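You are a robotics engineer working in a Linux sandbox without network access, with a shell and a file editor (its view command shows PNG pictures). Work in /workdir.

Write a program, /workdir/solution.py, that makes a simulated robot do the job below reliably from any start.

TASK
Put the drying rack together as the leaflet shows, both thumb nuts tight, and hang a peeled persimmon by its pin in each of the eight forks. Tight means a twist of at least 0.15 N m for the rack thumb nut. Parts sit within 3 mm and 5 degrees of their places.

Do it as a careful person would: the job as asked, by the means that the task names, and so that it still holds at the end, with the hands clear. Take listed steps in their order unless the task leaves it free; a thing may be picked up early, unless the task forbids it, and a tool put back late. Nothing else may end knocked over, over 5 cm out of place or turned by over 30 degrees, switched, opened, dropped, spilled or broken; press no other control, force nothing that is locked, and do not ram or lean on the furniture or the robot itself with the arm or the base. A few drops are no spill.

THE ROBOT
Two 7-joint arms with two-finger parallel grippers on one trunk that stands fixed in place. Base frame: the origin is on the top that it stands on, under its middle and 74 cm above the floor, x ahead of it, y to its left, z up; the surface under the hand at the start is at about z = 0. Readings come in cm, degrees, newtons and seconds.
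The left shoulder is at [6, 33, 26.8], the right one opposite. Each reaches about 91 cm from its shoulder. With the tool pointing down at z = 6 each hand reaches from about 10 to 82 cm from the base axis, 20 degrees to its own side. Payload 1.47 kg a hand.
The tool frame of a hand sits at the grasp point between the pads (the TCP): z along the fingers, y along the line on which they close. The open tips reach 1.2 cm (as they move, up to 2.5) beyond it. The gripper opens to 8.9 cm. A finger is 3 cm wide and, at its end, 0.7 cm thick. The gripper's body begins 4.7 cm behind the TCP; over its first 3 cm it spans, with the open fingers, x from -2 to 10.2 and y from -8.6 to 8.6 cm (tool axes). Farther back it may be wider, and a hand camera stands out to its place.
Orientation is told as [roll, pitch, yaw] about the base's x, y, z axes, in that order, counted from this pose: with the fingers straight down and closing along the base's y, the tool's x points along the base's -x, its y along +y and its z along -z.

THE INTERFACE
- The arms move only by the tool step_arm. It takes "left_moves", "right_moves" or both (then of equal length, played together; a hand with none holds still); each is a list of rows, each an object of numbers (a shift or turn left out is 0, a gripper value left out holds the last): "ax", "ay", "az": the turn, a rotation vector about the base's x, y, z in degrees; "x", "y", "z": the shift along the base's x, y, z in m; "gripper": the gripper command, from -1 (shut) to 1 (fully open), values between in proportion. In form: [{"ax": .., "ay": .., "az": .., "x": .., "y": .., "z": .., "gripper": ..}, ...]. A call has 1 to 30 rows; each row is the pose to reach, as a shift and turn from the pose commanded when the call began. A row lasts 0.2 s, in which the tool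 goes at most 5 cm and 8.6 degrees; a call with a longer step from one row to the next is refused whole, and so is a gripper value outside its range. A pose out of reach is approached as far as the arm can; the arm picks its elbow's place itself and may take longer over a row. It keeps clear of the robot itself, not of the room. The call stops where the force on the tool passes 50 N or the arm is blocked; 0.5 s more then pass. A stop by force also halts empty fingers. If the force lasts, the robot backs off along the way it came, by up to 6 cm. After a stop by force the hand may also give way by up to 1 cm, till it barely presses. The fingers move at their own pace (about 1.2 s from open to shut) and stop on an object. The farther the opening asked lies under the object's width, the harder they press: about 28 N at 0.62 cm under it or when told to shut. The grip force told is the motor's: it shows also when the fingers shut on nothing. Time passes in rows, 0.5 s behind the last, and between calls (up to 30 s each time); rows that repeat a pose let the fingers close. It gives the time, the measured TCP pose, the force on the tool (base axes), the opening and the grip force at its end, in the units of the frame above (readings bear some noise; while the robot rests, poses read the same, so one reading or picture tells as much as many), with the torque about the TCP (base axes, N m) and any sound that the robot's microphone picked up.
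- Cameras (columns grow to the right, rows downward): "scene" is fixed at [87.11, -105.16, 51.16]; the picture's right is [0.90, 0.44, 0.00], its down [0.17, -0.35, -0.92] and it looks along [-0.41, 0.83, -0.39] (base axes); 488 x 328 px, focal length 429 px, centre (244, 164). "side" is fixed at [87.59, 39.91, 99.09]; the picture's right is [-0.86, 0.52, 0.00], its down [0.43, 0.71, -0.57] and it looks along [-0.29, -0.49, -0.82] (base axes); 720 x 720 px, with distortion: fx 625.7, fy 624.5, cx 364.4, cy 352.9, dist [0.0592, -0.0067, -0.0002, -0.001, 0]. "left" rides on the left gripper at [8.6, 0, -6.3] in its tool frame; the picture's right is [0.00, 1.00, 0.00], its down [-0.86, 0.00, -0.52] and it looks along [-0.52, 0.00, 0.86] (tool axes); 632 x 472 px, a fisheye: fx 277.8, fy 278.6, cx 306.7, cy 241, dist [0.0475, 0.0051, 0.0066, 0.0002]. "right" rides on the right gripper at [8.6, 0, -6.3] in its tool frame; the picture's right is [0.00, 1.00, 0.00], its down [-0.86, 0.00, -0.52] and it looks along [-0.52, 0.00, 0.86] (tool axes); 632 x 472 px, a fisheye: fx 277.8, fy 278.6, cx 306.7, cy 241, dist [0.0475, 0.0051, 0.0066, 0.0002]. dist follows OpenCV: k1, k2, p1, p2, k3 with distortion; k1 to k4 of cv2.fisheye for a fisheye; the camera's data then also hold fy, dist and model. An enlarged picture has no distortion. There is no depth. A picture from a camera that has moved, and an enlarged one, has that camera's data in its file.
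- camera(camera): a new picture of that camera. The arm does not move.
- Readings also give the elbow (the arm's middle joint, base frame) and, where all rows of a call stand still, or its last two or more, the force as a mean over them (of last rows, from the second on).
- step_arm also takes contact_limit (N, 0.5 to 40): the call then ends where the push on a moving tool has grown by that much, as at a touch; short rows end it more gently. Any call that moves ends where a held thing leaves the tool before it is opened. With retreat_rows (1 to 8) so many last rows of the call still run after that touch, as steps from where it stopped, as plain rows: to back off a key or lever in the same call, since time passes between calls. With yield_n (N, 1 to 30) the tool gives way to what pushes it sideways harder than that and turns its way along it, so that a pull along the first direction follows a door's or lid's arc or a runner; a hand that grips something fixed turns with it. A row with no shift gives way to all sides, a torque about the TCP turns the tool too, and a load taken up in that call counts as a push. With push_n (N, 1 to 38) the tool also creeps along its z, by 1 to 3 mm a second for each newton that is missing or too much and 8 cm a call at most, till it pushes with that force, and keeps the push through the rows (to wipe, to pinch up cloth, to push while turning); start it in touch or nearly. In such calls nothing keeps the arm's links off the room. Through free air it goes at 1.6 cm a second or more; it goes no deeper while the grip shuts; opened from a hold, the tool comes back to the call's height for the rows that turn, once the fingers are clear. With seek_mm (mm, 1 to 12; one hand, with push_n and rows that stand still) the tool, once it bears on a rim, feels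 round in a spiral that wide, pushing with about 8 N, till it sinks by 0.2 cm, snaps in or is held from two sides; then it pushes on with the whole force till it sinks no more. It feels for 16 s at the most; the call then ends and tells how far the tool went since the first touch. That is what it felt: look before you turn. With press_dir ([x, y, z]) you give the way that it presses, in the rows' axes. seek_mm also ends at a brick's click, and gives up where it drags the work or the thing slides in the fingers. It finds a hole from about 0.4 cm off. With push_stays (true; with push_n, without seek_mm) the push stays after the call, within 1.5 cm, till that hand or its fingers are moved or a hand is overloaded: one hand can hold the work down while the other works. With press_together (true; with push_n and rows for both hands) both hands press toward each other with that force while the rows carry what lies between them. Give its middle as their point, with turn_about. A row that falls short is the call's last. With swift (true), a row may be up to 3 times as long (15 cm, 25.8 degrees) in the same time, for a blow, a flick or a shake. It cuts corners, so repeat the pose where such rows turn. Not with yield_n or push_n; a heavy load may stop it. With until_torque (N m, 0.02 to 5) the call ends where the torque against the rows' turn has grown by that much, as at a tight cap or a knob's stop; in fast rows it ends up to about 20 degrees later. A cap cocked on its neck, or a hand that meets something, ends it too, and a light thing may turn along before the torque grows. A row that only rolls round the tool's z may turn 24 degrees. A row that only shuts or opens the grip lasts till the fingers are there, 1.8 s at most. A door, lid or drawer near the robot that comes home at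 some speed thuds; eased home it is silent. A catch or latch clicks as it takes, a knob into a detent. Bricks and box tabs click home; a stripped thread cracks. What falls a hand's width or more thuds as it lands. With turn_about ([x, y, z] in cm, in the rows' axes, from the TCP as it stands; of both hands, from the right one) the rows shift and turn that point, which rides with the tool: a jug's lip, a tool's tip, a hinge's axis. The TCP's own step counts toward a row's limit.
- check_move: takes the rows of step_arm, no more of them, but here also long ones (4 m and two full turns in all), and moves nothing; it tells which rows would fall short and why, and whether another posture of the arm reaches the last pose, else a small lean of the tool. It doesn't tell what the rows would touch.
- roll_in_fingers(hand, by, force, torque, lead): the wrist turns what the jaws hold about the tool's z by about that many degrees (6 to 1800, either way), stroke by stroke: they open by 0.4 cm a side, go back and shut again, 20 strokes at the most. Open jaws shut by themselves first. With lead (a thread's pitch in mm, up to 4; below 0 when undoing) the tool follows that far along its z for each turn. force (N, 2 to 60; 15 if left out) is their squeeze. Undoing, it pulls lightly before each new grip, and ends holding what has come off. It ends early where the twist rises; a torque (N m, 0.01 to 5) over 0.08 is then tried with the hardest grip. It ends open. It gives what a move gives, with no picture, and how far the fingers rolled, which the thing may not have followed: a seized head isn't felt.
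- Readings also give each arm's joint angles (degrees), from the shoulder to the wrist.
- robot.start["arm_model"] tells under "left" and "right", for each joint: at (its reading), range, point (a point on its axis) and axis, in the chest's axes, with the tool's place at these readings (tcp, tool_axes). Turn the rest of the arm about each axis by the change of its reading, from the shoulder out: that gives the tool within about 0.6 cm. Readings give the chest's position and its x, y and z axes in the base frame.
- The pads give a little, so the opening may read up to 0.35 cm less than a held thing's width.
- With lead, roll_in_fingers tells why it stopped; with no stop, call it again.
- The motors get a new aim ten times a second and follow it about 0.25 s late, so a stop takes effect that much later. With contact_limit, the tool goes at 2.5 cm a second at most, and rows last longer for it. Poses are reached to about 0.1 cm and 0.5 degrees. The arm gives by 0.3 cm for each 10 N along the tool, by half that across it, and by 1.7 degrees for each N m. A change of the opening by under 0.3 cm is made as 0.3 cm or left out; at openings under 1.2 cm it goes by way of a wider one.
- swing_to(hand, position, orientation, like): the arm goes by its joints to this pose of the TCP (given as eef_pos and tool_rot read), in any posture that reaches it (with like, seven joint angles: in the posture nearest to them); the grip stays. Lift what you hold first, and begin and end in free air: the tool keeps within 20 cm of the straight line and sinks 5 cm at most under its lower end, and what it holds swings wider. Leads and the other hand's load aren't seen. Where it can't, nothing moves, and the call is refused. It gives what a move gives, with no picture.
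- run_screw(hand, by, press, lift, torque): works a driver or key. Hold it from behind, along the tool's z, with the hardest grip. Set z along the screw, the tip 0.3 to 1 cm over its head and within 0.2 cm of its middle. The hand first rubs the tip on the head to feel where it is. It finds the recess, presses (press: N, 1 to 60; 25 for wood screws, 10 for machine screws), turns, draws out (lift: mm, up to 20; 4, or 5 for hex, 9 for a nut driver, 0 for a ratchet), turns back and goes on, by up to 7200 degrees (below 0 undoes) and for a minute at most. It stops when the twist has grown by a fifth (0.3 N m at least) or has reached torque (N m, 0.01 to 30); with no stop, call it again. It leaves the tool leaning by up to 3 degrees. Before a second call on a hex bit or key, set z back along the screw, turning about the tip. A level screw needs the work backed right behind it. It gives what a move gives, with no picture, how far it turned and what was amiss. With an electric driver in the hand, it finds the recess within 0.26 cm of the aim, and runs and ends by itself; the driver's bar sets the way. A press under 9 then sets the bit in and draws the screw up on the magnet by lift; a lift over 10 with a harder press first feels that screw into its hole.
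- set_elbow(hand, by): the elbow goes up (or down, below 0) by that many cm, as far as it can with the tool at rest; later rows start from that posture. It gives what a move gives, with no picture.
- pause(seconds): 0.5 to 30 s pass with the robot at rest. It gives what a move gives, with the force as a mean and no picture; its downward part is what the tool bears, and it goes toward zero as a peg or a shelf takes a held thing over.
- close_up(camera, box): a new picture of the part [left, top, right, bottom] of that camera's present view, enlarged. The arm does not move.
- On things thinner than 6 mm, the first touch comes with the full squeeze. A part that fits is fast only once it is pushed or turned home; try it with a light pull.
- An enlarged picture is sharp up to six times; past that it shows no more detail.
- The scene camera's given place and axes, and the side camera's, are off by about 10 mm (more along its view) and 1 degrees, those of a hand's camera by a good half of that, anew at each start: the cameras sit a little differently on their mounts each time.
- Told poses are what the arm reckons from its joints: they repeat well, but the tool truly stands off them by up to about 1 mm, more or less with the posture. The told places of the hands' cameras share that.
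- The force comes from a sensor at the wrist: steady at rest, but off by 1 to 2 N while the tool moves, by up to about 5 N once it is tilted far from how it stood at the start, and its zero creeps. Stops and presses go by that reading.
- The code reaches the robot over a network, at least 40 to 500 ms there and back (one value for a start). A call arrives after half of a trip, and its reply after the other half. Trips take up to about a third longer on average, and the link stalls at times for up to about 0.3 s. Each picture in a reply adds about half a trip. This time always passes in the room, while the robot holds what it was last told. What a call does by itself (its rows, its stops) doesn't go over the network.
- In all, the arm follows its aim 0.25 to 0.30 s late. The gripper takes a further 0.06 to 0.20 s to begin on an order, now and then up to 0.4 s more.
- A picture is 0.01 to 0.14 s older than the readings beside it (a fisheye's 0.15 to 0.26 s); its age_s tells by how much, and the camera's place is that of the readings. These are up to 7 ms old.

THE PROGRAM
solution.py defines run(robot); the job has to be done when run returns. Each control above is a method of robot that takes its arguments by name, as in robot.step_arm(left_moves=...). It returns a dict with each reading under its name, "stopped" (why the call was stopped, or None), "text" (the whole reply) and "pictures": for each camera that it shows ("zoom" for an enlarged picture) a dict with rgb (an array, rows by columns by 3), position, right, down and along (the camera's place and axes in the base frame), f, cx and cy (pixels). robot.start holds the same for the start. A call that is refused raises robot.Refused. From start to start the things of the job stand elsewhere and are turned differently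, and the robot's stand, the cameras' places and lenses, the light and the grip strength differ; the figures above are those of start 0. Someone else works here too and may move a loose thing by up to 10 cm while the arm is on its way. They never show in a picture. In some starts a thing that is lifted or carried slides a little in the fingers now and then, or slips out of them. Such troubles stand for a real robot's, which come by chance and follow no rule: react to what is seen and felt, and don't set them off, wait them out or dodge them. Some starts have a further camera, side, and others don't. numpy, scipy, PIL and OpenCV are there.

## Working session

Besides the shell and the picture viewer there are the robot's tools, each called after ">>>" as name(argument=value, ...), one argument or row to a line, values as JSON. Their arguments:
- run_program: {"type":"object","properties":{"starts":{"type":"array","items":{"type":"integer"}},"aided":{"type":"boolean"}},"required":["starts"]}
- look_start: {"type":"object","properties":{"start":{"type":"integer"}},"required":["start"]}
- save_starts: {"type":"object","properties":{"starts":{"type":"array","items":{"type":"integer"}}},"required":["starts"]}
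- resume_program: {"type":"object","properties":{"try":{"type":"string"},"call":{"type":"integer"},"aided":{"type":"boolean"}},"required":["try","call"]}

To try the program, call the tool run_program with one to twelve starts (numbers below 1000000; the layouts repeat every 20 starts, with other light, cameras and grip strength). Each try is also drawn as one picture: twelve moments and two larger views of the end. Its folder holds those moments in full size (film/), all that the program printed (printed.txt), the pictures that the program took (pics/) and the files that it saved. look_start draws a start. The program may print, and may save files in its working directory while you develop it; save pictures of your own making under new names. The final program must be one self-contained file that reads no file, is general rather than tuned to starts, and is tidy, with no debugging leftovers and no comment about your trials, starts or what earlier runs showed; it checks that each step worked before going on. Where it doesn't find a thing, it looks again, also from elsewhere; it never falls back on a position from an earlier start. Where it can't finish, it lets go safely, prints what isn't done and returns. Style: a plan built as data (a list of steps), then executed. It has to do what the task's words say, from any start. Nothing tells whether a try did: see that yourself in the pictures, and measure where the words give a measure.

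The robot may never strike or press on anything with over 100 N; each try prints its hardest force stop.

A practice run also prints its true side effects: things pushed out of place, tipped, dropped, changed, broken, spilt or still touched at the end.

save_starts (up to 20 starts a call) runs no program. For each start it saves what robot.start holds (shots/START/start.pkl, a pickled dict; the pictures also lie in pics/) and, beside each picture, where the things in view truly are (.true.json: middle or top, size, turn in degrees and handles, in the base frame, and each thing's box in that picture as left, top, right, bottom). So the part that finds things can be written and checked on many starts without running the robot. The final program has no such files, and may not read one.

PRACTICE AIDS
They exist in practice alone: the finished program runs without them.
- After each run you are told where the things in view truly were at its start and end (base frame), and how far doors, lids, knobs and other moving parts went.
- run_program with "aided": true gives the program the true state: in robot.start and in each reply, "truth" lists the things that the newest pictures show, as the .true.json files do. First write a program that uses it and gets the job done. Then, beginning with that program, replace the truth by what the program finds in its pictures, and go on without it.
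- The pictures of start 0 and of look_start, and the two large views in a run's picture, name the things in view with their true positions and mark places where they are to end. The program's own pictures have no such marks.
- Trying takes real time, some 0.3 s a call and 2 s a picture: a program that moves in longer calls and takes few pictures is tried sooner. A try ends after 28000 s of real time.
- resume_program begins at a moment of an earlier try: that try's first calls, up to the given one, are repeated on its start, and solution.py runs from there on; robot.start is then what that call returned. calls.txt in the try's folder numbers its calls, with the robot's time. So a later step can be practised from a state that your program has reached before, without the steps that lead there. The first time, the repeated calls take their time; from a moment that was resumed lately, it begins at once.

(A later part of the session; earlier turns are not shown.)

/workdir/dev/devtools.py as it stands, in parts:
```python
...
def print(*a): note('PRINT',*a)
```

```bash
cd /workdir; cat src/70_job.py
```

```text
# ------------------------------------------------------------------ the work

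PECKS = sorted((0.11 * vec(i, j, 0) for i in range(-3, 4) for j in range(-3, 4)), key=norm)[:37]
TIGHT_TWIST, HEAD_OVER_FORK = 0.26, 0.95


class Job:
    """The two arms, what they know of the scene, and what they can do in it."""

    def __init__(self, robot, places):
        self.link = Link(robot)
        self.arms = [Arm(self.link, name) for name in ("right", "left")]
        self.scene = Scene(places)
        self.hold = None
        self.outlook = 0

    # -- moving and looking

    def switch_to(self, arm):
        """Makes it the working arm, with the other one out of its way."""
        if arm is not self.arm:
            self.park(self.arm)
            self.arm = arm

    def travel(self, arm, goal):
        self.switch_to(arm)
        if arm.swivel > 48.0 and not self.hold:
            self.park(arm)
        arm.follow(self.way(arm, goal))

    def way(self, arm, goal):
        return way_to(self.scene, arm, goal, self.hold) if self.scene.mapped else arm.route(arm.aim, goal)

    def park(self, arm):
        """Takes the hand out of the way, and straightens the arm there."""
        self.arm = arm
        spot = vec(43.0, 46.0 * arm.side, 35.0)
        if norm(arm.aim.p - spot) > 1.0:
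            arm.follow(self.way(arm, arm.posed(spot)))
        if arm.swivel > 25.0:
            arm.unfold(spot)

    def sweep(self, arm):
        """Wide pictures of the arm's half of the table; each outlook takes them from other places."""
        x, yaw, ys = ((56.0, 180.0, (50.0, 28.0, 6.0)), (46.0, 180.0 + 50.0 * arm.side, (40.0, 18.0, -4.0)),
                      (50.0, 180.0 - 70.0 * arm.side, (36.0, 16.0, 0.0)))[self.outlook % 3]
        views = []
        for y in ys:
            self.travel(arm, Pose(arm.within_reach([x, y * arm.side, 32.0]), tool_axes(yaw)))
            views.append(arm.wide_view())
        return views

    def survey(self):
        views = [view for arm in sorted(self.arms, key=lambda arm: arm is not self.arm) for view in self.sweep(arm)]
        self.scene.follow_base(views)
        self.scene.find_furniture(views)
        self.scene.find_loose(views)

    def calibrate(self, arm):
        """Finds how the hand's camera sits on its mount, from pictures of the base."""
        views = []
        for twist, offset in ((0, (0, 0, 26)), (-115, (0, 0, 21)), (-55, (-3, 5, 27)), (55, (0, 0, 20)), (115, (-3, -5, 25))):
            self.travel(arm, arm.posed(arm.within_reach(self.scene.base.p + offset), twist))
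            views.append(arm.close_view(self.scene.base.at(BASE.points), 1.5))
        arm.lens.offset = Pose()
        self.scene.base, shown = calibrate(arm.lens, views, self.scene.base)
        if min(shown) < 0.45:
            raise Trouble(f"the {arm.name} camera's pictures of the base don't agree")

    def unfold_arms(self):
        for arm in self.arms:
            x, y, _ = arm.aim.p
            arm.slide(vec(max(x, 36.0), y, 36.0))
            arm.slide(vec(43.0, 35.0 * arm.side, 36.0))
        for arm in self.arms:
            arm.unfold(vec(43.0, 46.0 * arm.side, 35.0))
            arm.grip(FULL_OPENING)

    def map_table(self):
        scene = self.scene
        views = [view for arm in self.arms for view in self.sweep(arm)]
        scene.find_base(views)
        for arm in reversed(self.arms):
            self.calibrate(arm)
        scene.find_furniture(views)
        scene.find_loose(views)
        scene.holders = [thing.pose for thing in scene.loose if thing.kind is POSTS and thing.pose.tilt < 30.0]
        rail = next((thing.pose for thing in scene.loose if thing.kind is RAILS), None)
        if not rail:
            raise Trouble("the rail isn't to be seen")
        rests = [tray @ level(0.0, side * BEARERS_ASIDE, TRAY_RIM) for tray in scene.trays for side in (-1, 1)]
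        scene.bearers = min([*rests, rail], key=lambda rest: 12.0 if rest is rail else norm(rest.p - rail.p))
        scene.first_views = views

    def count_parts(self):
        if missing := self.scene.missing():
            raise Trouble(f"not every {', '.join(missing)} is to be seen")

    def look_at(self, arm, shape, pose, but=None, border=1.0):
        """An enlarged picture of a thing, with what hides parts of it."""
        view = arm.close_view(pose.at(shape.points), border).behind(self.scene.screens(pose.p, but))
        view.screens = [(other, at) for other, at in view.screens if not (other is shape is BASE)]
        return view

    # -- taking a part

    def choose(self, place):
        """The part for this place: one that has fallen, else one that leaves the places after it well served."""
        scene = self.scene
        things = [thing for thing in scene.loose if thing.kind is place.kind]
        if not things:
            raise Trouble(f"no loose {place.kind.name} is to be seen")
        for thing in things:
            if thing.shown > 0.4 and (thing.pose.tilt > 20.0 or thing.pose.p[2] > TRAY_RIM):
                return thing
        later = scene.places[scene.places.index(place):]
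        waiting = [other for other in later if other.kind is place.kind and not other.seen][:len(things)]
        costs = [[min(effort(scene, arm, thing, other) for arm in self.arms) for thing in things] for other in waiting]
        return things[linear_sum_assignment(costs)[1][0]]

    def inspect(self, arm, thing):
        """Finds from near how the thing lies, from three sides unless it plainly stands. Gives the pictures."""
        kind, views = thing.kind, []
        arm.grip(FULL_OPENING)
        for border in (2.0, 3.0, 3.0):
            self.travel(arm, vantage(self.scene, arm, kind.shape, thing.pose, thing, 8.0, views))
            views.append(self.look_at(arm, kind.shape, thing.pose, thing, border))
            pose, shown = locate(kind.shape, [thing.pose, *thing.guesses], views, RESTING)
            if pose.tilt < 3.5 and shown > 0.55 and (kind is not NUTS or len(views) > 1):
                break
        else:
            pose, shown = max((pose, shown), recognise(thing, views, self.scene.floor(thing.middle)), key=lambda pair: pair[1])
        if shown < 0.42 or not self.scene.allows(thing, pose):
            self.scene.mistaken.append((kind, thing.middle))
            raise Trouble(f"the {kind.name} isn't where it was seen")
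        thing.pose = Pose(pose.p, spin(heading(pose.R[:, 2])) @ turn([0, pose.tilt, 0])) if kind is FRUITS else pose
        return views

    def take(self, grasp, views):
        arm, thing, grip, kind = grasp.arm, grasp.thing, grasp.grip, grasp.thing.kind
        self.scene.missed.append(grasp.tool)
        arm.grip(grasp.opening)
        self.travel(arm, backed(grasp.tool, grasp.standoff))
        near = self.look_at(arm, kind.shape, thing.pose, thing)
        thing.pose = self.settled(thing, [view for view in views if view.lens is arm.lens] + [near])
        if near.clear(thing.cloud).mean() > 0.3 and support(kind.shape, thing.pose, [near], 0.1) < 0.28:
            raise Trouble(f"the {kind.name} has moved")
        arm.go(backed(grasp.tool, grasp.standoff))
        if arm.feel(grasp.tool.p - arm.aim.p, 4.0, 0.4):
            short = norm(arm.aim.p - grasp.tool.p)
            arm.go(backed(arm.aim, 0.2) if short < 0.2 else backed(grasp.tool, grasp.standoff), stride=1.0)
            if short >= 0.2:
                raise Trouble(f"the fingers met something at the {kind.name}")
        arm.grip(max(0.0, grip.width - kind.pinch))
        self.scene.loose.remove(thing)
        held = arm.pose.inverse() @ thing.pose
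        self.hold = Hold(arm, kind, grip, held.shifted([0.0, -held.at(grip.tips.p)[1], 0.0]), thing.pose)
        if not self.still_held():
            self.hold = None
            arm.grip(grasp.opening)
            arm.go(backed(grasp.tool, grasp.standoff), stride=1.0)
            raise Trouble(f"the fingers didn't close on the {kind.name}")
        self.scene.missed.pop()
        arm.go(arm.aim.shifted(2.0 * UP), stride=1.0)
        if grip.handle.swings and thing.pose.tilt > 20.0:
            arm.go(backed(arm.aim, 3.5), stride=0.5)
            self.look_in_hand()

    def settled(self, thing, views):
        """The thing's pose from several views; one that all but stands upright on its floor is taken to."""
        shape = thing.kind.shape
        pose = fit(shape, thing.pose, views, leeway(0.4, 4.0), (0.4, 0.25, 0.15))
        if pose.tilt < 3.5:
            floor = self.scene.floor(pose.p)
            prior = level(*pose.p[:2], floor if abs(pose.p[2] - floor) < 0.25 else pose.p[2], pose.yaw)
            pose = fit(shape, pose, views, ON_TABLE, (0.2, 0.12), prior)
        return pose

    def still_held(self):
        arm = self.hold.arm
        return arm.squeeze > 2.0 and abs(arm.opening - self.hold.grip.width) < 0.35

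    def check_hold(self):
        if not self.still_held():
            raise Trouble(f"the {self.hold.kind.name} isn't in the fingers")

    def look_in_hand(self):
        """Measures how the part sits in the fingers: it may have slid along them, and swung about their line."""
        self.check_hold()
        hold, shape = self.hold, self.hold.kind.shape
        pose, axes = hold.now, hold.arm.pose.R
        pivot = pose.at(hold.grip.pivot)
        sag = between(pose.R[:, 2], UP) @ axes[:, 1] if hold.grip.handle.swings else 0.0
        angles = np.linspace(0.0, sag, 1 + round(abs(sag) / 12))
        guesses = [Pose(pivot, turn(angle * axes[:, 1])) @ Pose(-pivot) @ pose for angle in angles]
        view = hold.arm.close_view([guess.at(shape.points) for guess in guesses], 1.5)

        def refined(guess):
            swing = about(guess.p - pivot) @ np.r_[0, 0, 0, 1.5 * axes[:, 1]]
            return search(shape, guess, [view], [(np.r_[0.1 * axes[:, 2], 0, 0, 0], 15), (swing, 8)], 2.4)

        starts = [pose] + [found for found, _ in sorted(map(refined, guesses), key=lambda pair: -pair[1])[:3]]
        fits = [fit(shape, start, [view], leeway((0.1, 0.05, 0.1), (0.7, 2.0, 0.7), axes, pivot - start.p)) for start in starts]
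        shown = [support(shape, found, [view]) + 0.03 * (found is fits[0]) for found in fits]
        if max(shown) < 0.3:
            raise Trouble(f"the {hold.kind.name} doesn't show in the fingers as it should")
        hold.pose = hold.arm.pose.inverse() @ fits[np.argmax(shown)]

    def let_go(self, spare=1.6):
        """Opens the fingers and draws them back."""
        hold, self.hold = self.hold, None
        arm = hold.arm
        depth = tip_reach(hold.grip.width) - hold.pose.at(hold.kind.shape.cloud)[:, 2].min()
        arm.grip(hold.grip.width + spare)
        arm.go(backed(arm.aim, depth + 1.5), stride=1.0)

    def landing(self, arm, kind, held, start, foresight=0):
        """A pose at which the arm, from the start pose, can set down a part held that way, or None."""
        poses = list(itertools.islice(landings(self.scene, arm, kind, held, start), max(10, foresight)))
        promising = (pose for pose in poses[:foresight] if leads_on(self.scene, self.arms, Thing(kind, pose)))
        for pose in itertools.islice(itertools.chain(promising, poses), 12):
            tool = pose @ held.inverse()
            if arm.could_go(start, start.shifted(6.0 * UP), tool.shifted(8.0 * UP), tool, backed(tool, 6.0)):
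                return pose

    def put_aside(self):
        """Sets the part in hand on a free spot, standing if it can be, or else back where it lay."""
        hold = self.hold
        pose = self.landing(hold.arm, hold.kind, hold.pose, hold.arm.aim, foresight=40) or hold.origin
        self.travel(hold.arm, hold.tool(pose.shifted(2.5 * UP)))
        self.look_in_hand()
        if hold.grip.handle.swings and hold.now.tilt < pose.tilt:
            pose = Pose([*pose.p[:2], self.scene.floor(pose.p) - (hold.kind.shape.cloud @ hold.now.R[2]).min()], hold.now.R)
        hold.arm.go(hold.tool(pose.shifted(1.0 * UP)), stride=1.0)
        hold.arm.feel(-2.0 * UP, 2.5, 0.15)
        self.let_go()
        self.scene.tried_spots.append(pose.p)
        self.scene.loose.append(Thing(hold.kind, pose, [level(*pose.p[:2], self.scene.floor(pose.p))]))

    def direct_grasp(self, thing, place):
        """A grasp from above after which the arm can seat the thing in the place, or None."""
        if thing.kind is place.kind and thing.pose.tilt < (20.0 if thing.kind is FRUITS else 60.0):
            for arm in sorted(self.arms, key=lambda arm: effort(self.scene, arm, thing, place)):
                for grasp in grasps(self.scene, arm, thing, thing.kind.top_grips):
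                    if seats(self.scene, arm, place, grasp.grip.tool(Pose()).inverse()):
                        return grasp

    def odd_grasp(self, thing, margin):
        """A grasp from any side after which the thing can be set down elsewhere, as upright as may be; or None."""
        grips = list(odd_grips(thing, self.scene.floor(thing.middle)))
        options = [list(itertools.islice(grasps(self.scene, arm, thing, grips, margin), 16)) for arm in self.arms]
        second_best = None
        for grasp in (grasp for some in sorted(filter(None, options), key=lambda some: some[0].cost) for grasp in some):
            arm, grip = grasp.arm, grasp.grip
            self.switch_to(arm)
            if arm.could_go(backed(grasp.tool, grasp.standoff), grasp.tool):
                pose = Pose() if grip.handle.swings else self.landing(arm, thing.kind, grip.tool(Pose()).inverse(), grasp.tool)
                if pose and pose.tilt < grip.rest_tilt + 16.0 and (not second_best or pose.tilt < thing.pose.tilt - 15.0):
                    return grasp
                second_best = second_best or pose and grasp
        return second_best

    def fetch(self, place):
        """Takes a part for the place, after standing it up, handing it on or clearing round it where that has to be."""
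        blocked = []
        for _ in range(10):
            thing = self.scene.neighbour(blocked[-1], blocked) if blocked else self.choose(place)
            thing, margin = (thing, CLEAR_MARGIN) if thing else (blocked[0], BRUSHING_MARGIN)
            grasp = self.direct_grasp(thing, place)
            views = self.inspect(grasp.arm if grasp else min(self.arms, key=lambda arm: norm(arm.shoulder - thing.middle)), thing)
            if grasp := self.direct_grasp(thing, place):
                return self.take(grasp, views)
            blocked.append(thing)
            if grasp := self.odd_grasp(thing, margin):
                self.take(grasp, views)
                self.put_aside()
                blocked.clear()
            elif margin == BRUSHING_MARGIN:
                self.scene.mistaken.append((thing.kind, thing.middle))
                raise Trouble(f"there is no way to take the {place.kind.name} as it lies")
        raise Trouble(f"the {place.kind.name} doesn't come to lie well")

    # -- placing a part

    def present(self, place):
        """Brings a part to where it is put in from, and measures it there. Gives its seat in the base's frame."""
        if not any(seats(self.scene, arm, place, place.kind.top_grips[0].tool(Pose()).inverse()) for arm in self.arms):
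            raise Trouble(f"neither hand gets at {place.name}")
        if self.hold and self.hold.grip not in place.kind.top_grips:
            self.put_aside()
        if not self.hold:
            self.fetch(place)
        hold = self.hold
        options = seats(self.scene, hold.arm, place, hold.pose)
        if not options:
            raise Trouble(f"the {hold.arm.name} hand doesn't reach {place.name}")
        self.travel(hold.arm, hold.arm.eased(hold.tool(self.scene.base @ options[0].shifted(place.approach)), 2.0 * place.lean))
        self.look_in_hand()
        return options[0]

    def measure(self, shape, pose, points, stiffness, but=None):
        """The pose of a thing beyond the part in hand, from a picture of some of its points."""
        hold = self.hold
        screens = [(other, at) for other, at in self.scene.screens(pose.p, but) if other is not shape]
        view = hold.arm.close_view(pose.at(points)).behind(screens + [(hold.kind.shape, hold.now)])
        pose, shown = locate(shape, [pose], [view], stiffness, 0.6, 1.0, (0.25, 0.15, 0.1))
        if shown < 0.35:
            raise Trouble("the rack isn't where it was seen")
        return pose

    def touch(self, pose, above=0.35, below=0.9):
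        """Lowers the part from over the pose till it touches. Gives the height that it got to."""
        arm, start = self.hold.arm, self.hold.tool(pose.shifted(above * UP))
        arm.go(arm.aim.shifted(max(0.0, start.p[2] - arm.aim.p[2]) * UP), start, stride=1.0)
        if arm.force[2] > 6.0:
            raise Trouble(f"the {self.hold.kind.name} bears on something where it should hang free")
        arm.feel(-(above + below) * UP, 3.0, 0.1)
        self.check_hold()
        return self.hold.now.p[2]

    def feel_rim(self, pose, aside):
        """The pose at the height at which the part, held a little aside, meets the rim. If that is early, it has slid."""
        height = self.touch(pose.shifted(aside), 1.5, 0.8)
        if height > pose.p[2] + 0.3:
            self.arm.go(self.arm.aim.shifted(UP), stride=1.0)
            self.look_in_hand()
            height = self.touch(pose.shifted(aside), 1.5, 0.8)
        if height < pose.p[2] - 0.6:
            raise Trouble("the part meets nothing where it should")
        return pose.shifted((height - pose.p[2]) * UP)

    def peck(self, rim, sink, below=0.9):
        """Tries the part at spots round the rim pose; yields each at which it goes deeper by sink."""
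        for offset in PECKS:
            spot = rim.shifted(self.hold.arm.aim.R @ offset * [1, 1, 0])
            if self.touch(spot, below=below) < rim.p[2] - sink:
                yield spot
        raise Trouble(f"the {self.hold.kind.name} doesn't go in")

    def press_down(self, height):
        """Presses lightly, giving way sideways. Gives whether the part got down to that height."""
        for _ in range(3):
            before = self.hold.now.p[2]
            self.hold.arm.step([STILL] * 15, push_n=6.0, yield_n=1.0)
            self.check_hold()
            if before - self.hold.now.p[2] < 0.1 or self.hold.now.p[2] < height + 0.08:
                break
        return self.hold.now.p[2] < height + 0.2

    def leave(self, place, pose):
        place.seen = self.scene.base.inverse() @ pose
        self.scene.tried_spots.clear()
        self.let_go()

    def set_post(self, place):
        seat, scene = self.present(place), self.scene
        socket = place.seat + [[x, y, 1.5] for x in (-4, 4) for y in (-4, 4)]
        scene.base = self.measure(BASE, scene.base, socket, leeway((0.5, 0.5, 0.03), (0.1, 0.1, 0.7)))
        depth = SOCKET_TOP - BASE_TOP
        rim = self.feel_rim((scene.base @ seat).shifted(depth * UP), 0.7 * self.arm.aim.R[:, 1])
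        for _ in self.peck(rim, 0.1):
            if self.press_down(rim.p[2] - depth):
                return self.leave(place, scene.base @ seat)
            if self.hold.now.p[2] < rim.p[2] - 0.8:
                raise Trouble("the post doesn't go all the way down")

    def lay_rail(self, place):
        """Tilts the rail a little, so that its holes find the studs one after the other."""
        seat, scene = self.present(place), self.scene
        scene.base = self.measure(BASE, scene.base, BASE.points, leeway((0.5, 0.5, 0.03), (0.1, 0.1, 1.5)))
        flat, depth, dip = scene.base @ seat, POST_LENGTH - POST_WOOD, 0.3
        tilted = flat.nudged(np.r_[(depth + dip) * UP, flat.R[:, 1] * math.degrees(dip / POST_PITCH)])
        rim = self.feel_rim(tilted, 0.9 * flat.R[:, 0])
        first = next(self.peck(rim, dip, 2 * dip + 0.8))
        if self.hold.now.p[2] > rim.p[2] - 3 * dip:
            first = next(self.peck(first.shifted(-2 * dip * UP), dip, 0.8))
        self.arm.go(self.hold.tool(Pose([*first.p[:2], self.hold.now.p[2]], flat.R)))
        self.arm.feel(-depth * UP, 4.0, 0.2)
        if not self.press_down(max(rim.p[2] - dip - depth, flat.p[2])):
            raise Trouble("the rail doesn't go down on the posts")
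        self.leave(place, flat)

    def rail_pose(self, points):
        """The mounted rail, measured past the part in hand about those of its points."""
        place, = self.scene.placed(RAILS)
        pose = self.scene.base @ place.seen
        stiffness = leeway((0.3, 0.3, 0.04), (1.0, 0.2, 1.0), pose.R)
        pose = self.measure(RAIL, pose, place.seen.local(points), stiffness, place)
        place.seen = self.scene.base.inverse() @ pose
        return pose

    def start_nut(self, place):
        seat, scene = self.present(place), self.scene
        rail = self.rail_pose(place.seat + [[x, y, 0] for x in (-5, 5) for y in (-5, 5)])
        holes = [rail.at([x, 0.0, RAIL_THICK]) for x in (-POST_PITCH, POST_PITCH)]
        hole = min(holes, key=lambda p: norm(p - scene.base.at(place.seat)))
        tip = Pose(hole + (POST_LENGTH - POST_WOOD - RAIL_THICK) * UP, (scene.base @ seat).R)
        rim = self.feel_rim(tip, 0.6 * self.arm.aim.R[:, 1])
        next(self.peck(rim, 0.3))
        self.leave(place, Pose(hole + NUT_RIDE * UP, tip.R))

    def stroke(self, arm, rate):
        """Turns the nut by half a turn, in small steps once it bears. Gives whether it got tight."""
        start, zero = arm.aim, arm.read("ft_torque")[2]
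        if not arm.roll(180.0, rate, until_torque=0.08):
            return False
        while (left := wrap(arm.aim.yaw - start.yaw + 90.0) + 90.0) > 1.0:
            if abs(arm.read("ft_torque")[2] - zero) > TIGHT_TWIST:
                return True
            arm.roll(min(left, 2.5), 2.5)
        return False

    def tighten(self, place, put):
        """Puts a nut on the stud if there is none, and turns it down half a turn at a time."""
        self.mount(place, put)
        arm = self.arm
        grip = min(NUTS.top_grips[:8], key=lambda grip: abs(arm.twist(grip.tool(self.scene.base @ place.seen)) - 90.0))
        home = grip.tool(self.scene.base @ place.seen)
        self.travel(arm, backed(home, 2.5))
        arm.grip(NUT_FLATS + 1.4)
        if arm.feel(home.p - arm.aim.p, 4.0, 0.4):
            raise Trouble("the fingers met something at the nut")
        for _ in range(20):
            arm.go(grip.tool(self.scene.base @ place.seen))
            arm.grip(0.0)
            if abs(arm.opening - NUT_FLATS) > 0.3:
                raise Trouble("the nut isn't between the fingers")
            start = arm.aim
            tight = self.stroke(arm, 22.5 if place.seen.p[2] > place.seat[2] + 1.5 * NUT_PITCH else 10.0)
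            arm.grip(NUT_FLATS + 1.4)
            if tight:
                place.seen = Pose([*place.seen.p[:2], place.seat[2]], spin(arm.aim.yaw - start.yaw) @ place.seen.R)
                arm.go(backed(arm.aim, 3.0), stride=1.0)
                place.tight = True
                return self.confirm(place, arm)
            arm.roll(-180.0, 22.5)
            place.seen.p[2] = max(place.seat[2], place.seen.p[2] - NUT_PITCH / 2)
        raise Trouble("the nut doesn't get tight")

    def hang(self, place):
        """Slides the pin into the fork with its head over the fork's lips, and lowers it."""
        seat, scene = self.present(place), self.scene
        rail = self.rail_pose([place.seat + [x, y, FRUIT_HEIGHT] for x in (-9, 9) for y in (-4, 2)])
        hold, arm = self.hold, self.arm
        forks = [rail.at([x, y, FORK_TOP]) for x in FORK_PLACES for y in (-FORK_SEAT, FORK_SEAT)]
        fork = min(forks, key=lambda p: norm((p - scene.base.at(place.seat))[:2]))
        outward = rail.R[:, 1] * np.sign(rail.local(fork)[1])
        hung = Pose(fork - (FRUIT_HEIGHT - HEAD_THICK) * UP, (scene.base @ seat).R)
        raised = hung.shifted(HEAD_OVER_FORK * rail.R[:, 2])
        outside = arm.eased(hold.tool(raised.shifted(4.5 * outward)), 2.0 * place.lean)
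        mouth = arm.eased(hold.tool(raised.shifted(2.75 * outward)), place.lean)
        arm.go(outside, mouth, stride=0.7)
        for limit in (2.5, 3.0):
            arm.feel(mouth.p - 2.75 * outward - arm.aim.p, limit, 0.3)
            self.check_hold()
            if (hold.now.at(hold.grip.pivot) - fork) @ outward < 0.4:
                break
        else:
            arm.go(mouth, outside, stride=1.0)
            raise Trouble("the pin doesn't slide into the fork")
        arm.feel(-HEAD_OVER_FORK * UP, 1.5, 0.1)
        self.leave(place, hung)

    def arm_for(self, place):
        """The working arm if it reaches over the place, else the other."""
        over = self.scene.base.at([*place.seat[:2], RAIL_SEAT + 10.0])
        return max(self.arms, key=lambda arm: min(arm.spare_reach(arm.posed(over)), 0.8) + 0.01 * (arm is self.arm))

    def confirm(self, place, arm):
        """Looks whether the part sits in its place, and notes how."""
        scene, shape = self.scene, place.kind.shape
        for height in (7.0, 12.0):
            pose = scene.base @ place.seen
            arm.grip(FULL_OPENING)
            self.travel(arm, vantage(scene, arm, shape, pose, place, height))
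            view = self.look_at(arm, shape, pose, place)
            found, shown = locate(shape, [pose], [view], leeway((0.3, 0.3, 0.04), (1.5, 1.5, 5.0)), 0.8)
            if shown > 0.35 and norm(found.p - pose.p) < 0.55:
                place.seen = scene.base.inverse() @ found
                return
            scene.follow_base([arm.wide_view()])
        place.seen, place.tight = None, False
        raise Trouble(f"the {place.kind.name} doesn't sit in {place.name}")

    def mount(self, place, put):
        """Puts a part in the place if none is there yet, and looks at it."""
        if not place.seen:
            put(self, place)
        self.confirm(place, self.arm_for(place))

    # -- when something went wrong

    def back_off(self):
        """Raises the working hand, and opens it if it holds nothing."""
        arm = self.arm
        if self.hold and not self.still_held():
            self.scene.note_fall(self.hold.kind, self.hold.now)
            self.hold = None
        if not self.hold and arm.opening < 3.0:
            arm.grip(arm.opening + 1.4)
        if arm.aim.p[2] < EMPTY_HAND_HEIGHT:
            arm.feel(-4.0 * arm.aim.R[:, 2] if arm.could_go(backed(arm.aim, 4.0)) else 4.0 * UP, 8.0)

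    def recover(self, failures):
        """Gets clear and looks round; a part in hand is tried twice before it is set down and taken anew."""
        self.back_off()
        self.outlook = failures // 2 if self.scene.mapped else failures
        if self.hold and failures % 2:
            self.scene.follow_base([self.arm.wide_view().behind([(self.hold.kind.shape, self.hold.now)])])
        elif self.scene.mapped:
            if self.hold:
                self.put_aside()
            self.survey()

    def empty_hand(self):
        if self.hold:
            self.back_off()
        if self.hold:
            self.put_aside()

    def retire(self):
        """Takes the hands out of the way; a part that is still in one is lowered where it is."""
        if self.hold:
            self.arm.feel(-self.hold.now.p[2] * UP, 3.0)
            self.let_go()
        self.park(self.arm)
```

```bash
cd /workdir; cat src/50_scene.py src/80_plan.py; cat dev/trace.py dev/steps.py dev/mk.sh; grep -n "LEAFLET" src/*
```

```text
# ------------------------------------------------------------ what is where

PLAINLY_SHOWN = 0.44


def best_views(views, point):
    return sorted(views, key=lambda view: norm(view.eye.p - point) + 99.0 * (not view.clear(point[None])[0]))[:3]


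def box_gaps(points, boxes):
    """For each box, the signed distance of the nearest point."""
    if not len(points):
        return np.full(len(boxes), 99.0)
    out = np.maximum(boxes[:, 0::2] - points[:, None], points[:, None] - boxes[:, 1::2])
    return (np.linalg.norm(np.maximum(out, 0.0), axis=2) + np.minimum(out.max(2), 0.0)).min(0)


def gaps(cloud, pose, boxes, floor=0.0):
    """For each box that rides with the pose, how far it keeps from the cloud and from the floor."""
    points = pose.local(cloud)
    points = points[((points > boxes[:, 0::2].min(0) - 5.0) & (points < boxes[:, 1::2].max(0) + 5.0)).all(1)]
    lowest = pose.p[2] + np.minimum(boxes[:, 0::2] * pose.R[2], boxes[:, 1::2] * pose.R[2]).sum(1)
    return box_gaps(points, boxes), lowest - floor


@dataclass(eq=False)
class Place:
    """Where a part belongs in the base's frame, the offset and greatest lean it is brought in with, and where it was seen."""

    name: str
    kind: Kind
    seat: np.ndarray
    approach: np.ndarray
    lean: float = 0.0
    seen: Pose = None
    tight: bool = False


class Scene:
    """The base, the furniture, the loose and the placed parts, and the sightings and grips that proved wrong."""

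    def __init__(self, places):
        self.places = places
        self.base = None
        self.bearers = None
        self.first_views = None
        self.trays, self.holders, self.leaflets, self.loose = [], [], [], []
        self.mistaken, self.missed, self.lost, self.tried_spots = [], [], [], []

    @property
    def mapped(self):
        return self.first_views is not None

    def placed(self, kind=None):
        return [place for place in self.places if place.seen and kind in (None, place.kind)]

    def mounted(self, but=None):
        """The leaflet and the placed parts, as shapes with their poses."""
        return [(LEAFLET, pose) for pose in self.leaflets] + [
            (place.kind.shape, self.base @ place.seen) for place in self.placed() if place is not but]

    def loose_solids(self, but=None):
        return [(thing.kind.shape, thing.pose) for thing in self.loose if thing is not but]

    def solids(self, but=None):
        bare = [(BEARERS, self.bearers)] if self.placed(RAILS) else []
        return [(BASE, self.base), *((TRAY, pose) for pose in self.trays), *((HOLDER, pose) for pose in self.holders),
                *bare, *self.mounted(but), *self.loose_solids(but)]

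    def cloud(self, but=None, above=0.0):
        points = np.vstack([pose.at(shape.cloud) for shape, pose in self.solids(but)])
        return points[points[:, 2] > above]

    def screens(self, p, but=None):
        """What may stand in the way of a look at that point."""
        return [(shape, pose) for shape, pose in self.solids(but) if shape is LEAFLET
                or shape is not TRAY and np.linalg.norm(pose.at(shape.cloud[::7]) - p, axis=1).min() < 14.0]

    def floor(self, p):
        tops = [(self.base, (14.0, 7.5), BASE_TOP)] + [(tray, (15.3, 12.3), TRAY_FLOOR) for tray in self.trays]
        return next((top for pose, half, top in tops if (np.abs(pose.local(p)[:2]) < half).all()), 0.0)

    def find_base(self, views):
        found = Overhead([view.behind((LEAFLET, pose) for pose in self.leaflets) for view in views]).find(BASE_PATTERN, 1)
        if not found:
            raise Trouble("the rack's base isn't to be seen")
        _, x, y, yaw = found[0]
        self.base = level(x, y, 0.0, self.base.yaw + wrap(yaw - self.base.yaw, 180.0) if self.base else yaw)

    def find_furniture(self, views):
        overhead = Overhead(views)
        for poses, shape, pattern, most in ((self.leaflets, LEAFLET, LEAFLET_PATTERN, 1), (self.trays, TRAY, TRAY_PATTERN, 2)):
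            found = [locate(shape, [level(x, y, 0.0, yaw)], views, ON_TABLE, 1.2, 3.0, (0.5, 0.3))[0]
                     for _, x, y, yaw in overhead.find(pattern, most)]
            poses[:] = found + [old for old in poses if all(norm(old.p - new.p) > 20.0 for new in found)][:most - len(found)]

    def follow_base(self, views):
        """Finds the base anew if it no longer shows where it was."""
        if support(BASE, self.base, [view.behind(self.mounted()) for view in views], 0.2) < 0.35:
            before = self.base
            self.find_base(views)
            options = []
            for guess in (before, self.base):
                self.base = guess
                options.append(locate(BASE, [guess], [view.behind(self.mounted()) for view in views], ON_TABLE, 1.5))
            self.base = max(options, key=lambda pair: pair[1])[0]

    def wanted(self, kind):
        return kind.count - len(self.placed(kind)) - sum(thing.kind is kind for thing in self.loose)

    def allows(self, thing, pose):
        """Whether the thing can lie that way: in nothing else, and on the floor or on something."""
        middle, cloud = pose.at([0.0, 0.0, thing.kind.middle]), pose.at(thing.kind.shape.cloud)
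        if any(shape.contains(at.local(middle)) for shape, at in self.solids(thing) if shape not in (HOLDER, LEAFLET)):
            return False
        if any(norm(middle - other.middle) < 1.9 for other in self.loose if other is not thing):
            return False
        return cloud[:, 2].min() < self.floor(middle) + 1.4 or cKDTree(self.cloud(thing)).query(cloud)[0].min() < 0.8

    def admit(self, things):
        """Takes on the likeliest of the things, as long as some are wanted."""
        for thing in sorted(things, key=lambda thing: -thing.merit):
            if self.wanted(thing.kind) > 0 and thing not in self.loose and self.allows(thing, thing.pose):
                self.loose.append(thing)

    def find_loose(self, views):
        """Replaces the loose parts by those that the views show; each kind hides what lies behind it from the next."""
        before, self.loose, doubtful = self.loose, [], []
        for kind in filter(self.wanted, KINDS):
            overhead = Overhead([view.behind(self.mounted() + self.loose_solids()) for view in views])
            for thing in self.matches(kind, overhead):
                thing.pose, shown = locate(kind.shape, thing.guesses, best_views(overhead.views, thing.middle), RESTING)
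                thing.shown = shown * self.trust(thing)
                doubtful.append(thing)
            unseen = [thing for thing in before if not overhead.sees(thing.middle[None])]
            for things in (doubtful, unseen):
                self.admit(thing for thing in things if thing.kind is kind and thing.shown > PLAINLY_SHOWN)
        self.lost += [(thing.kind, thing.middle) for thing in before
                      if all(norm(thing.middle - now.middle) > 2.0 for now in self.loose)]
        for kind in filter(self.wanted, KINDS):
            for thing in doubtful:
                thing.score *= self.nearness(thing) if thing.kind is kind else 1.0
            self.admit(self.strays(kind, views) + [thing for thing in doubtful if thing.kind is kind])

    def matches(self, kind, overhead, lenient=False):
        """Where the colours tell of a part of that kind."""
        for pattern, attitudes in kind.rests:
            for score, x, y, yaw in overhead.find(pattern, self.wanted(kind) + 2, lenient):
                guesses = [level(x, y, overhead.lift or self.floor(vec(x, y, 0.0)), yaw) @ attitude for attitude in attitudes]
                yield Thing(kind, guesses[0], guesses, score)

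    def strays(self, kind, views):
        """Parts that lie in no usual way: leaning, on top of something, or far off. Wood counts only where it is new."""
        rack = tuple(self.base.p[axis] + side * 17.0 for axis in (0, 1) for side in (-1, 1))
        matches, found = [], []
        for lift, area in ((0.0, WIDE_AREA), (2.5, WIDE_AREA), (5.0, rack), (9.0, rack), (13.0, rack)):
            screens = [(shape, pose) for shape, pose in self.mounted() + self.loose_solids()
                       if shape is kind.shape or pose.at(shape.cloud)[:, 2].max() > lift + 4.0]
            overhead = Overhead([view.behind(screens) for view in views], lift, area, self.first_views if kind is POSTS else None)
            matches += self.matches(kind, overhead, lenient=True)
        for thing in matches:
            thing.score *= self.nearness(thing)
        for thing in sorted(matches, key=lambda thing: -thing.score * self.trust(thing)):
            if len(found) < self.wanted(kind) + 2 and all(norm((thing.middle - other.middle)[:2]) > 3.0 for other in found):
                near = best_views([view.behind(self.screens(thing.middle)) for view in views], thing.middle)
                thing.pose, shown = recognise(thing, near, self.floor(thing.middle))
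                thing.shown = shown * self.trust(thing)
                found.append(thing)
        return found

    def trust(self, thing):
        """Less than 1 where such a part was looked for in vain."""
        return 0.5 ** sum(kind is thing.kind and norm(thing.middle - p) < 2.5 for kind, p in self.mistaken)

    def nearness(self, thing):
        """Up to 1 near where such a part got lost."""
        distance = min((norm((thing.middle - p)[:2]) for kind, p in self.lost if kind is thing.kind), default=math.inf)
        return 0.25 + 0.75 * math.exp(-(distance / 25.0) ** 2)

    def neighbour(self, thing, but):
        """The nearest loose part that may keep the fingers from the thing, or None."""
        tree = cKDTree(thing.cloud)
        near = {other: tree.query(other.cloud)[0].min() for other in self.loose if other not in but and other.kind.landings}
        return min((other for other in near if near[other] < 7.0), key=near.get, default=None)

    def note_fall(self, kind, pose):
        """A part that left the fingers right over the next empty place is taken to sit there, till that is looked at."""
        self.lost.append((kind, pose.at([0.0, 0.0, kind.middle])))
        place = next((place for place in self.places if place.kind is kind and not place.seen), None)
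        pose = self.base.inverse() @ pose
        if place and norm((pose.p - place.seat)[:2]) < 1.0 and pose.p[2] < place.seat[2] + 5.0:
            place.seen = level(*place.seat + NUT_RIDE * (kind is NUTS) * UP, round(pose.yaw / kind.period) * kind.period)

    def missing(self):
        """The names of what there should be more of."""
        furniture = ["tray"] * (len(self.trays) < 2) + ["leaflet"] * (not self.leaflets)
        return furniture + [kind.name for kind in KINDS if self.wanted(kind)]


# ------------------------------------------------------------------ the plan

@dataclass
class Step:
    """One step of the plan. The steps after a vital one can't be done without it."""

    text: str
    action: object
    arguments: tuple = ()
    vital: bool = True
    attempts: int = 14


ENDING = [Step("setting down what is in hand", Job.empty_hand, attempts=3), Step("clearing the hands", Job.retire, attempts=3)]


def rack_places():
    ends = list(zip(("first", "second"), (-POST_PITCH, POST_PITCH)))
    hanging = RAIL_SEAT + FORK_TOP - (FRUIT_HEIGHT - HEAD_THICK)
    return ([Place(f"the {name} socket", POSTS, vec(x, 0, BASE_TOP), 4.6 * UP) for name, x in ends]
            + [Place("the posts", RAILS, vec(0, 0, RAIL_SEAT), 4.3 * UP)]
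            + [Place(f"the {name} stud", NUTS, vec(x, 0, RAIL_SEAT + RAIL_THICK), 2.6 * UP) for name, x in ends]
            + [Place(f"fork {number}", FRUITS, vec(x, side * FORK_SEAT, hanging), vec(0, side * 5.5, 1.8), 8.0)
               for number, (side, x) in enumerate(itertools.product((-1, 1), FORK_PLACES), 1)])


def make_plan(places):
    plan = [Step("unfolding the arms", Job.unfold_arms, attempts=3),
            Step("mapping the table", Job.map_table, attempts=4),
            Step("counting the parts", Job.count_parts, vital=False, attempts=3)]
    actions = {POSTS: (Job.mount, Job.set_post), RAILS: (Job.mount, Job.lay_rail),
               NUTS: (Job.tighten, Job.start_nut), FRUITS: (Job.mount, Job.hang)}
    for place in places:
        action, put = actions[place.kind]
        plan.append(Step(f"the {place.kind.name} at {place.name}", action, (place, put), vital=place.kind is not FRUITS))
    forks = [place for place in places if place.kind is FRUITS]
    return plan + [Step(f"a last look at {fork.name}", Job.mount, (fork, Job.hang), vital=False, attempts=4) for fork in forks]


def carry_out(job, step):
    """Tries the step, and again after each trouble. Gives whether it worked."""
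    for failures in range(step.attempts):
        try:
            if failures:
                job.recover(failures)
            step.action(job, *step.arguments)
            return True
        except Trouble as trouble:
            print(f"{step.text}: {trouble}")
    return False


def run(robot):
    places = rack_places()
    job = Job(robot, places)
    for step in make_plan(places):
        if not carry_out(job, step) and step.vital:
            break
    for step in ENDING:
        carry_out(job, step)
    undone = [place for place in places if not (place.tight if place.kind is NUTS else place.seen)]
    for kind, group in itertools.groupby(undone, lambda place: place.kind):
        print(f"Not done: the {kind.name} at {', '.join(place.name for place in group)}.")
    if not undone:
        print("The rack is built and all eight persimmons hang in it.")
def _fmt(p): return f"{p.p} y{p.yaw:.1f} t{p.tilt:.1f}"
def _wrap(obj,name,after):
    f=getattr(obj,name) if not isinstance(obj,dict) else obj[name]
    def g(*a,**k):
        r=f(*a,**k); after(r,*a,**k); return r
    if isinstance(obj,dict): obj[name]=g
    else: setattr(obj,name,g)
_NAMES={BASE:'base',POST:'post',RAIL:'rail',NUT:'nut',FRUIT:'fruit',TRAY:'tray',LEAFLET:'leaflet'}
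_QUIET=[0]; FITS=[]
def _quiet(name):
    f=getattr(Scene,name)
    def g(*a,**k):
        _QUIET[0]+=1
        try: return f(*a,**k)
        finally: _QUIET[0]-=1
    setattr(Scene,name,g)
for _n in ('find_loose','find_furniture'): _quiet(_n)
_wrap(globals(),'locate',lambda r,shape,guesses,views,*a,**k: _QUIET[0] or (note('locate',_NAMES.get(shape),_fmt(r[0]),f'sup {r[1]:.2f}','moved',r[0].p-guesses[0].p),FITS.append((NCALL[0],_NAMES.get(shape),r[0].p,r[0].R))))
_wrap(globals(),'calibrate',lambda r,lens,*a: (note('calib',_fmt(r[0]),np.round(r[1],2),lens.offset.offset_from(Pose())),FITS.append((NCALL[0],'lens',lens.offset.p,lens.offset.R))))
_wrap(Scene,'find_loose',lambda r,s,*a,**k: note('loose',' | '.join(f"{t.kind.name[:4]} {np.round(t.middle,1)} t{t.pose.tilt:.0f} {t.score:.2f}/{t.shown:.2f}" for t in s.loose)))
_wrap(Job,'settled',lambda r,j,t,v: (note('settled',t.kind.name,_fmt(r),'sup',[round(support(t.kind.shape,r,[x]),2) for x in v]),FITS.append((NCALL[0],_NAMES[t.kind.shape],r.p,r.R))))
_wrap(Job,'take',lambda r,j,g,v: show(g.arm,f'took {g.thing.kind.name} open {g.opening}'))
def _true(t):
    c=[x for x in TRUTH.get('now',[]) if t.kind.name[-3:] in x['name'][-4:]]
    x=min(c,key=lambda x:norm(x['centre']-t.middle),default=None)
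    return f"true {x['centre']} t{x.get('tilt')}" if x else 'true -'
_wrap(Job,'inspect',lambda r,j,a,t: note('INSPECTED' if len(r)==3 else 'inspected',a.name[0],t.kind.name,np.round(t.middle,1),f't{t.pose.tilt:.0f}','sup',[round(support(t.kind.shape,t.pose,[x]),2) for x in r],_true(t)))
_wrap(globals(),'recognise',lambda r,t,v,f: note('recognise',t.kind.name,np.round(t.middle,1),f'sc{t.score:.2f} ->',np.round(r[0].at([0,0,t.kind.middle]),1),f't{r[0].tilt:.0f} sup {r[1]:.2f}'))
def _og(g,j,t,m):
    if not g: return note('ODD none',m)
    note('ODD',g.arm.name[0],f'w{g.grip.width} lean {math.degrees(math.acos(min(1,-g.tool.R[2,2]))):.0f} pitch {math.degrees(math.acos(np.clip(-g.grip.tips.R[2,2],-1,1))):.0f} cost {g.cost:.1f} tips',g.grip.tips.p,'open',g.opening)
_wrap(Job,'odd_grasp',_og)
_wrap(Job,'put_aside',lambda r,j: note('ASIDE',np.round(j.scene.loose[-1].middle,1),f't{j.scene.loose[-1].pose.tilt:.0f}'))
_lih=Job.look_in_hand
def _lih2(j):
    b=j.hold.pose; _lih(j); h=j.hold; d=h.pose.offset_from(b); d[:3]=h.pose.at(h.grip.tips.p)-b.at(h.grip.tips.p)
    note('in hand',h.kind.name,'change',d,'o',h.arm.opening,'g',h.arm.squeeze); FITS.append((NCALL[0],_NAMES[h.kind.shape],h.now.p,h.now.R))
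Job.look_in_hand=_lih2
_wrap(Job,'touch',lambda r,j,pose,*a,**k: note('touch',f'{r-pose.p[2]:.2f}','z',f'{r:.2f}','in base',j.scene.base.local(j.hold.now.p)[:2],'F',j.arm.force))
_wrap(Job,'press_down',lambda r,j,h: note('pressed',r,f'{j.hold.now.p[2]-h:.2f}',j.scene.base.local(j.hold.now.p)))
_wrap(Job,'stroke',lambda r,j,a,*x: r and show(a,'tight'))
_lv=Job.leave
def _lv2(j,place,pose): show(j.arm,'leave'); note('   held at',j.scene.base.local(j.hold.now.p)-place.seat); _lv(j,place,pose)
Job.leave=_lv2
_wrap(Job,'confirm',lambda r,j,p,a: note('CONFIRMED',p.name,p.seen.p-p.seat,f't{p.seen.tilt:.1f}','time',j.link.readings['time_s']))
_TI=Trouble.__init__
def _ti(self,*a): note('TROUBLE',*a); Exception.__init__(self,*a)
Trouble.__init__=_ti
_run=run
def run(robot):
    try: _run(robot)
    except Exception: note(_tb.format_exc()); raise
    finally: note('real',round(_tm.time()-_T0),'cpu',round(_tm.process_time())); dump(); _pk.dump(FITS,open('fits.pkl','wb'))
_PREV={}
_c2=Link.call
def _watch(self,control,**a):
    r=_c2(self,control,**a)
    if r.get('stopped') and 'left the tool' in str(r['stopped']): note('SLIP',[self.readings[k+'_eef_pos'] for k in('left','right')])
    if r.get('pictures') and r.get('truth'):
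        for t in r['truth']:
            old=_PREV.setdefault(t['name'],[]); c=np.array(t['centre']); d=min([norm(c-o) for o in old],default=0)
            tcp=min(norm(c-self.readings[k+'_eef_pos']) for k in('left','right'))
            if d>0.6 and tcp>5.5 and NCALL[0]>30: note('MOVED',t['name'],c,'yaw',t.get('yaw'),'tilt',t.get('tilt'),f'{d:.1f}')
            if d>0.6 and tcp>5.5 or not old: old.append(c)
        if True:
            for t in r['truth']: _PREV[t['name']].append(np.array(t['centre']))
    return r
Link.call=_watch
STEPS=[]
_st=Arm.step
def _st2(self,twists,opening=None,**o):
    q0=list(self.read('joint angles')); aim=self.aim; r=_st(self,twists,opening,**o)
    STEPS.append((NCALL[0],self.name,q0,[(p.p,p.R) for p in [aim]+[aim.nudged(np.asarray(t,float)) for t in twists]],list(self.read('joint angles')),r,bool(o),self.read('elbow')))
    return r
Arm.step=_st2
_run3=run
def run(robot):
    try: _run3(robot)
    finally: _pk.dump((STEPS,robot.start['arm_model'],robot.start['chest position'],robot.start['chest axes']),open('steps.pkl','wb'))
#!/bin/sh
cd /workdir; if [ -z "$1" ]; then cat src/*.py > solution.py; else cat src/*.py dev/devtools.py "$@" > solution.py; fi; python3 -m py_compile solution.py
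src/25_parts.py:101:TRAY, HOLDER, BEARERS, LEAFLET = tray_shape(), holder_shape(), bearers_shape(), leaflet_shape()
src/35_overhead.py:123:LEAFLET_PATTERN = Pattern([("pale", 0.0, [oblong(-20.5, 20.5, -12.0, -10.4)], -0.5),
src/50_scene.py:59:        return [(LEAFLET, pose) for pose in self.leaflets] + [
src/50_scene.py:76:        return [(shape, pose) for shape, pose in self.solids(but) if shape is LEAFLET
src/50_scene.py:84:        found = Overhead([view.behind((LEAFLET, pose) for pose in self.leaflets) for view in views]).find(BASE_PATTERN, 1)
src/50_scene.py:92:        for poses, shape, pattern, most in ((self.leaflets, LEAFLET, LEAFLET_PATTERN, 1), (self.trays, TRAY, TRAY_PATTERN, 2)):
src/50_scene.py:114:        if any(shape.contains(at.local(middle)) for shape, at in self.solids(thing) if shape not in (HOLDER, LEAFLET)):
```

```bash
cd /workdir; grep -B6 -A2 "leant on" runs/032_start50/log.txt | cut -c1-260 | head -40; python3 - <<'E'
import json,glob
for s in range(20):
    f=glob.glob(f'/workdir/shots/{s}/pics/*scene.true.json')
    if not f: continue
    t=json.load(open(f[0])); t=t if isinstance(t,list) else t.get('things',t)
    print(s,[(x['name'][:8],[round(v) for v in x['centre']],x.get('yaw')) for x in t if 'leaf' in x['name'] or 'base' in x['name'] or 'tray' in x['name']])
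E
cat dev/devtools.py | head -60; cat dev/drops.py
```

```text
565 settled thumb nut [43.6   5.53  1.34] y28.5 t90.0 sup [0.69]
569 took thumb nut open 4.6 r [42.77, 7.24, 5.95] [-1.0, -30.8, -61.0] F [0.4, -0.4, -0.4] T [0.02, 0.02, -0.03] o 2.61 g 27.8 q [43, 40, 18, 92, -39, 73, -40]
570    [check_move] every row is in reach
573 in hand thumb nut change [ 0.06  0.02  0.04 -0.12  0.17 -0.05] o 2.61 g 27.8
575    [step_arm] stopped in row 9 (right hand): the force on the tool (touch)
577 ASIDE [41.5 30.5  1.9] t15
581    [swing_to] the right upper arm leant on something, up to 6 N
584 MOVED rack thumb nut [41.5 30.2  1.5] yaw -68.0 tilt 0 2.6
584 locate nut [41.51 30.17  0.5 ] y-0.7 t0.1 sup 0.62 moved [ 0.01 -0.01 -0.21]
0 [('drying r', [50, -8, 2], 82.0), ('drying r', [24, 3, 13], 89.0), ('fork rai', [53, 22, 1], 91.0)]
1 [('drying r', [48, -7, 2], 90.0), ('fork rai', [52, 22, 1], 90.0), ('persimmo', [54, -37, 1], 85.0)]
2 [('drying r', [52, -4, 2], 176.0), ('fork rai', [52, 22, 1], 91.0), ('drying r', [24, -6, 13], 92.0)]
3 [('drying r', [51, -7, 2], 164.0), ('drying r', [24, -9, 13], 93.0), ('persimmo', [54, -34, 1], 86.0)]
4 [('drying r', [53, -4, 2], -15.0), ('fork rai', [52, 22, 1], 90.0), ('drying r', [24, -3, 13], 90.0)]
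5 [('drying r', [49, -8, 2], 87.0), ('fork rai', [52, 22, 1], 90.0), ('drying r', [25, -7, 13], 90.0)]
6 [('drying r', [56, -9, 2], 89.0), ('drying r', [24, -13, 13], 90.0), ('fork rai', [52, 21, 1], 89.0)]
7 [('drying r', [51, -6, 2], -174.0), ('drying r', [24, -2, 13], 93.0), ('fork rai', [52, 20, 1], 89.0)]
8 [('drying r', [54, -8, 2], -9.0), ('fork rai', [52, 22, 1], 90.0), ('drying r', [24, -8, 13], 90.0)]
9 [('drying r', [57, -8, 2], -41.0), ('drying r', [24, -8, 13], 87.0), ('persimmo', [54, -38, 1], 89.0)]
10 [('drying r', [55, -5, 2], 14.0), ('drying r', [24, -8, 13], 90.0), ('fork rai', [52, 22, 1], 90.0)]
11 [('drying r', [50, -9, 2], 90.0), ('drying r', [25, 2, 13], 91.0), ('fork rai', [52, 21, 1], 91.0)]
12 [('drying r', [52, -11, 2], 156.0), ('drying r', [24, -8, 13], 90.0), ('fork rai', [52, 22, 1], 90.0)]
13 [('drying r', [53, -13, 2], 161.0), ('fork rai', [53, 17, 1], 89.0), ('drying r', [24, -14, 13], 92.0)]
14 [('drying r', [55, -7, 2], 89.0), ('drying r', [24, -8, 13], 91.0), ('fork rai', [52, 22, 1], 90.0)]
15 [('drying r', [54, -8, 2], 91.0), ('fork rai', [53, 22, 1], 93.0), ('drying r', [24, -8, 13], 90.0)]
16 [('drying r', [55, -7, 2], 87.0), ('drying r', [24, -7, 13], 90.0), ('fork rai', [52, 22, 1], 90.0)]
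17 [('drying r', [53, -19, 2], -4.0), ('fork rai', [52, 13, 1], 91.0), ('drying r', [24, -18, 13], 90.0)]
18 [('drying r', [54, -6, 2], 21.0), ('persimmo', [53, -38, 1], 88.0), ('fork rai', [53, 22, 1], 89.0)]
19 [('drying r', [56, -8, 2], -80.0), ('drying r', [24, -12, 13], 90.0), ('fork rai', [53, 22, 1], 92.0)]
import pickle as _pk, builtins as _bi, time as _tm, traceback as _tb
np.set_printoptions(suppress=True,precision=2,linewidth=220)
LOG=[]; NCALL=[0]; TRUTH={}; _F=open('log.txt','w'); _T0=_tm.time()
def note(*a): _bi.print(NCALL[0],*a,file=_F,flush=True)
_call=Link.call
def _logged(self,control,**a):
    r=_call(self,control,**a); NCALL[0]+=1
    if r.get('pictures'):
        key=a.get('camera'); pics={k:{**{x:y for x,y in p.items() if x!='rgb'},'png':cv2.imencode('.png',np.asarray(p['rgb']))[1]} for k,p in r['pictures'].items()}
        LOG.append((NCALL[0],key,{'pictures':pics,'truth':r.get('truth')},{k:v for k,v in self.readings.items() if k not in('pictures','truth','text')}))
    if r.get('truth'): TRUTH['now']=r['truth']
    extra=[l for l in r['text'].split('\n') if not l.startswith(('left_','right_','left joints','right joints','chest','time_s'))]
    extra=[l.replace('changed by as much as was asked; the commanded pose now lies on the row\'s line, as far along as the tool got','(touch)') for l in extra]
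    if control not in('camera','close_up') and extra: note('   [%s]'%control,' | '.join(extra)[:300])
    return r
Link.call=_logged
def show(a,tag=''):
    note(tag,a.name[0],a.read('eef_pos'),a.read('tool_rot'),'F',a.read('contact_force'),'T',a.read('ft_torque'),'o',a.opening,'g',a.read('gripper_force'),'q',[round(q) for q in a.read('joint angles')])
def dump(): _pk.dump(LOG,open('log.pkl','wb'))
def fixed(link,cam,P,half):
    v=View(link.robot.start['pictures'][cam] if cam in link.robot.start['pictures'] else link.call('camera',camera=cam)['pictures'][cam],Lens()); u=np.clip(v.project(np.array(P,float)),half,v.size-half)
    return link.call('close_up',camera=cam,box=[int(x) for x in (*(u-half),*(u+half))])
def truth(name): return [t for t in TRUTH.get('now',[]) if name in t['name']]
def print(*a): note('PRINT',*a)
import random as _rd
_BUDGET={POSTS:1,RAILS:1,NUTS:2,FRUITS:3}; _P={POSTS:0.4,RAILS:0.5,NUTS:0.7,FRUITS:0.35}
_tr=Job.travel; _pa=Job.put_aside; _ASIDE=[0]
def _pa2(j):
    _ASIDE[0]=1
    try: _pa(j)
    finally: _ASIDE[0]=0
Job.put_aside=_pa2
def _tr2(j,arm,goal):
    h=j.hold
    if h and _BUDGET[h.kind]>0 and _rd.random()<_P[h.kind]*(0.15 if _ASIDE[0] else 1):
        _BUDGET[h.kind]-=1
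        P=way_to(j.scene,arm,goal,h); u=_rd.random(); S=np.cumsum([0]+[norm((b.p-a.p)*[1,1,0.15]) for a,b in zip(P,P[1:])]); k=int(np.searchsorted(S,u*S[-1]*0.95)); k=max(1,min(k,len(P)-1))
        P=P+P[-1:]*3
        if k>6: arm.follow(P[:k-6]); P=P[k-6:]; k=6
        rows=arm.rows([p.offset_from(arm.aim) for p in P[:k+3]]); R=rows[arm.name+'_moves']
        for r in R[k-1:]: r['gripper']=float(np.clip(2*(h.grip.width+1.0)/FULL_OPENING-1,-1,1))
        j.link.call('step_arm',**rows); arm.aim=arm.pose; arm.wait(1.0); arm.grip(max(0.0,h.grip.width-h.kind.pinch))
        note('DROP',h.kind.name,np.round(h.now.at([0,0,h.kind.middle]),1),'base',np.round(j.scene.base.local(h.now.p),1))
        raise Trouble('injected')
    _tr(j,arm,goal)
Job.travel=_tr2
```

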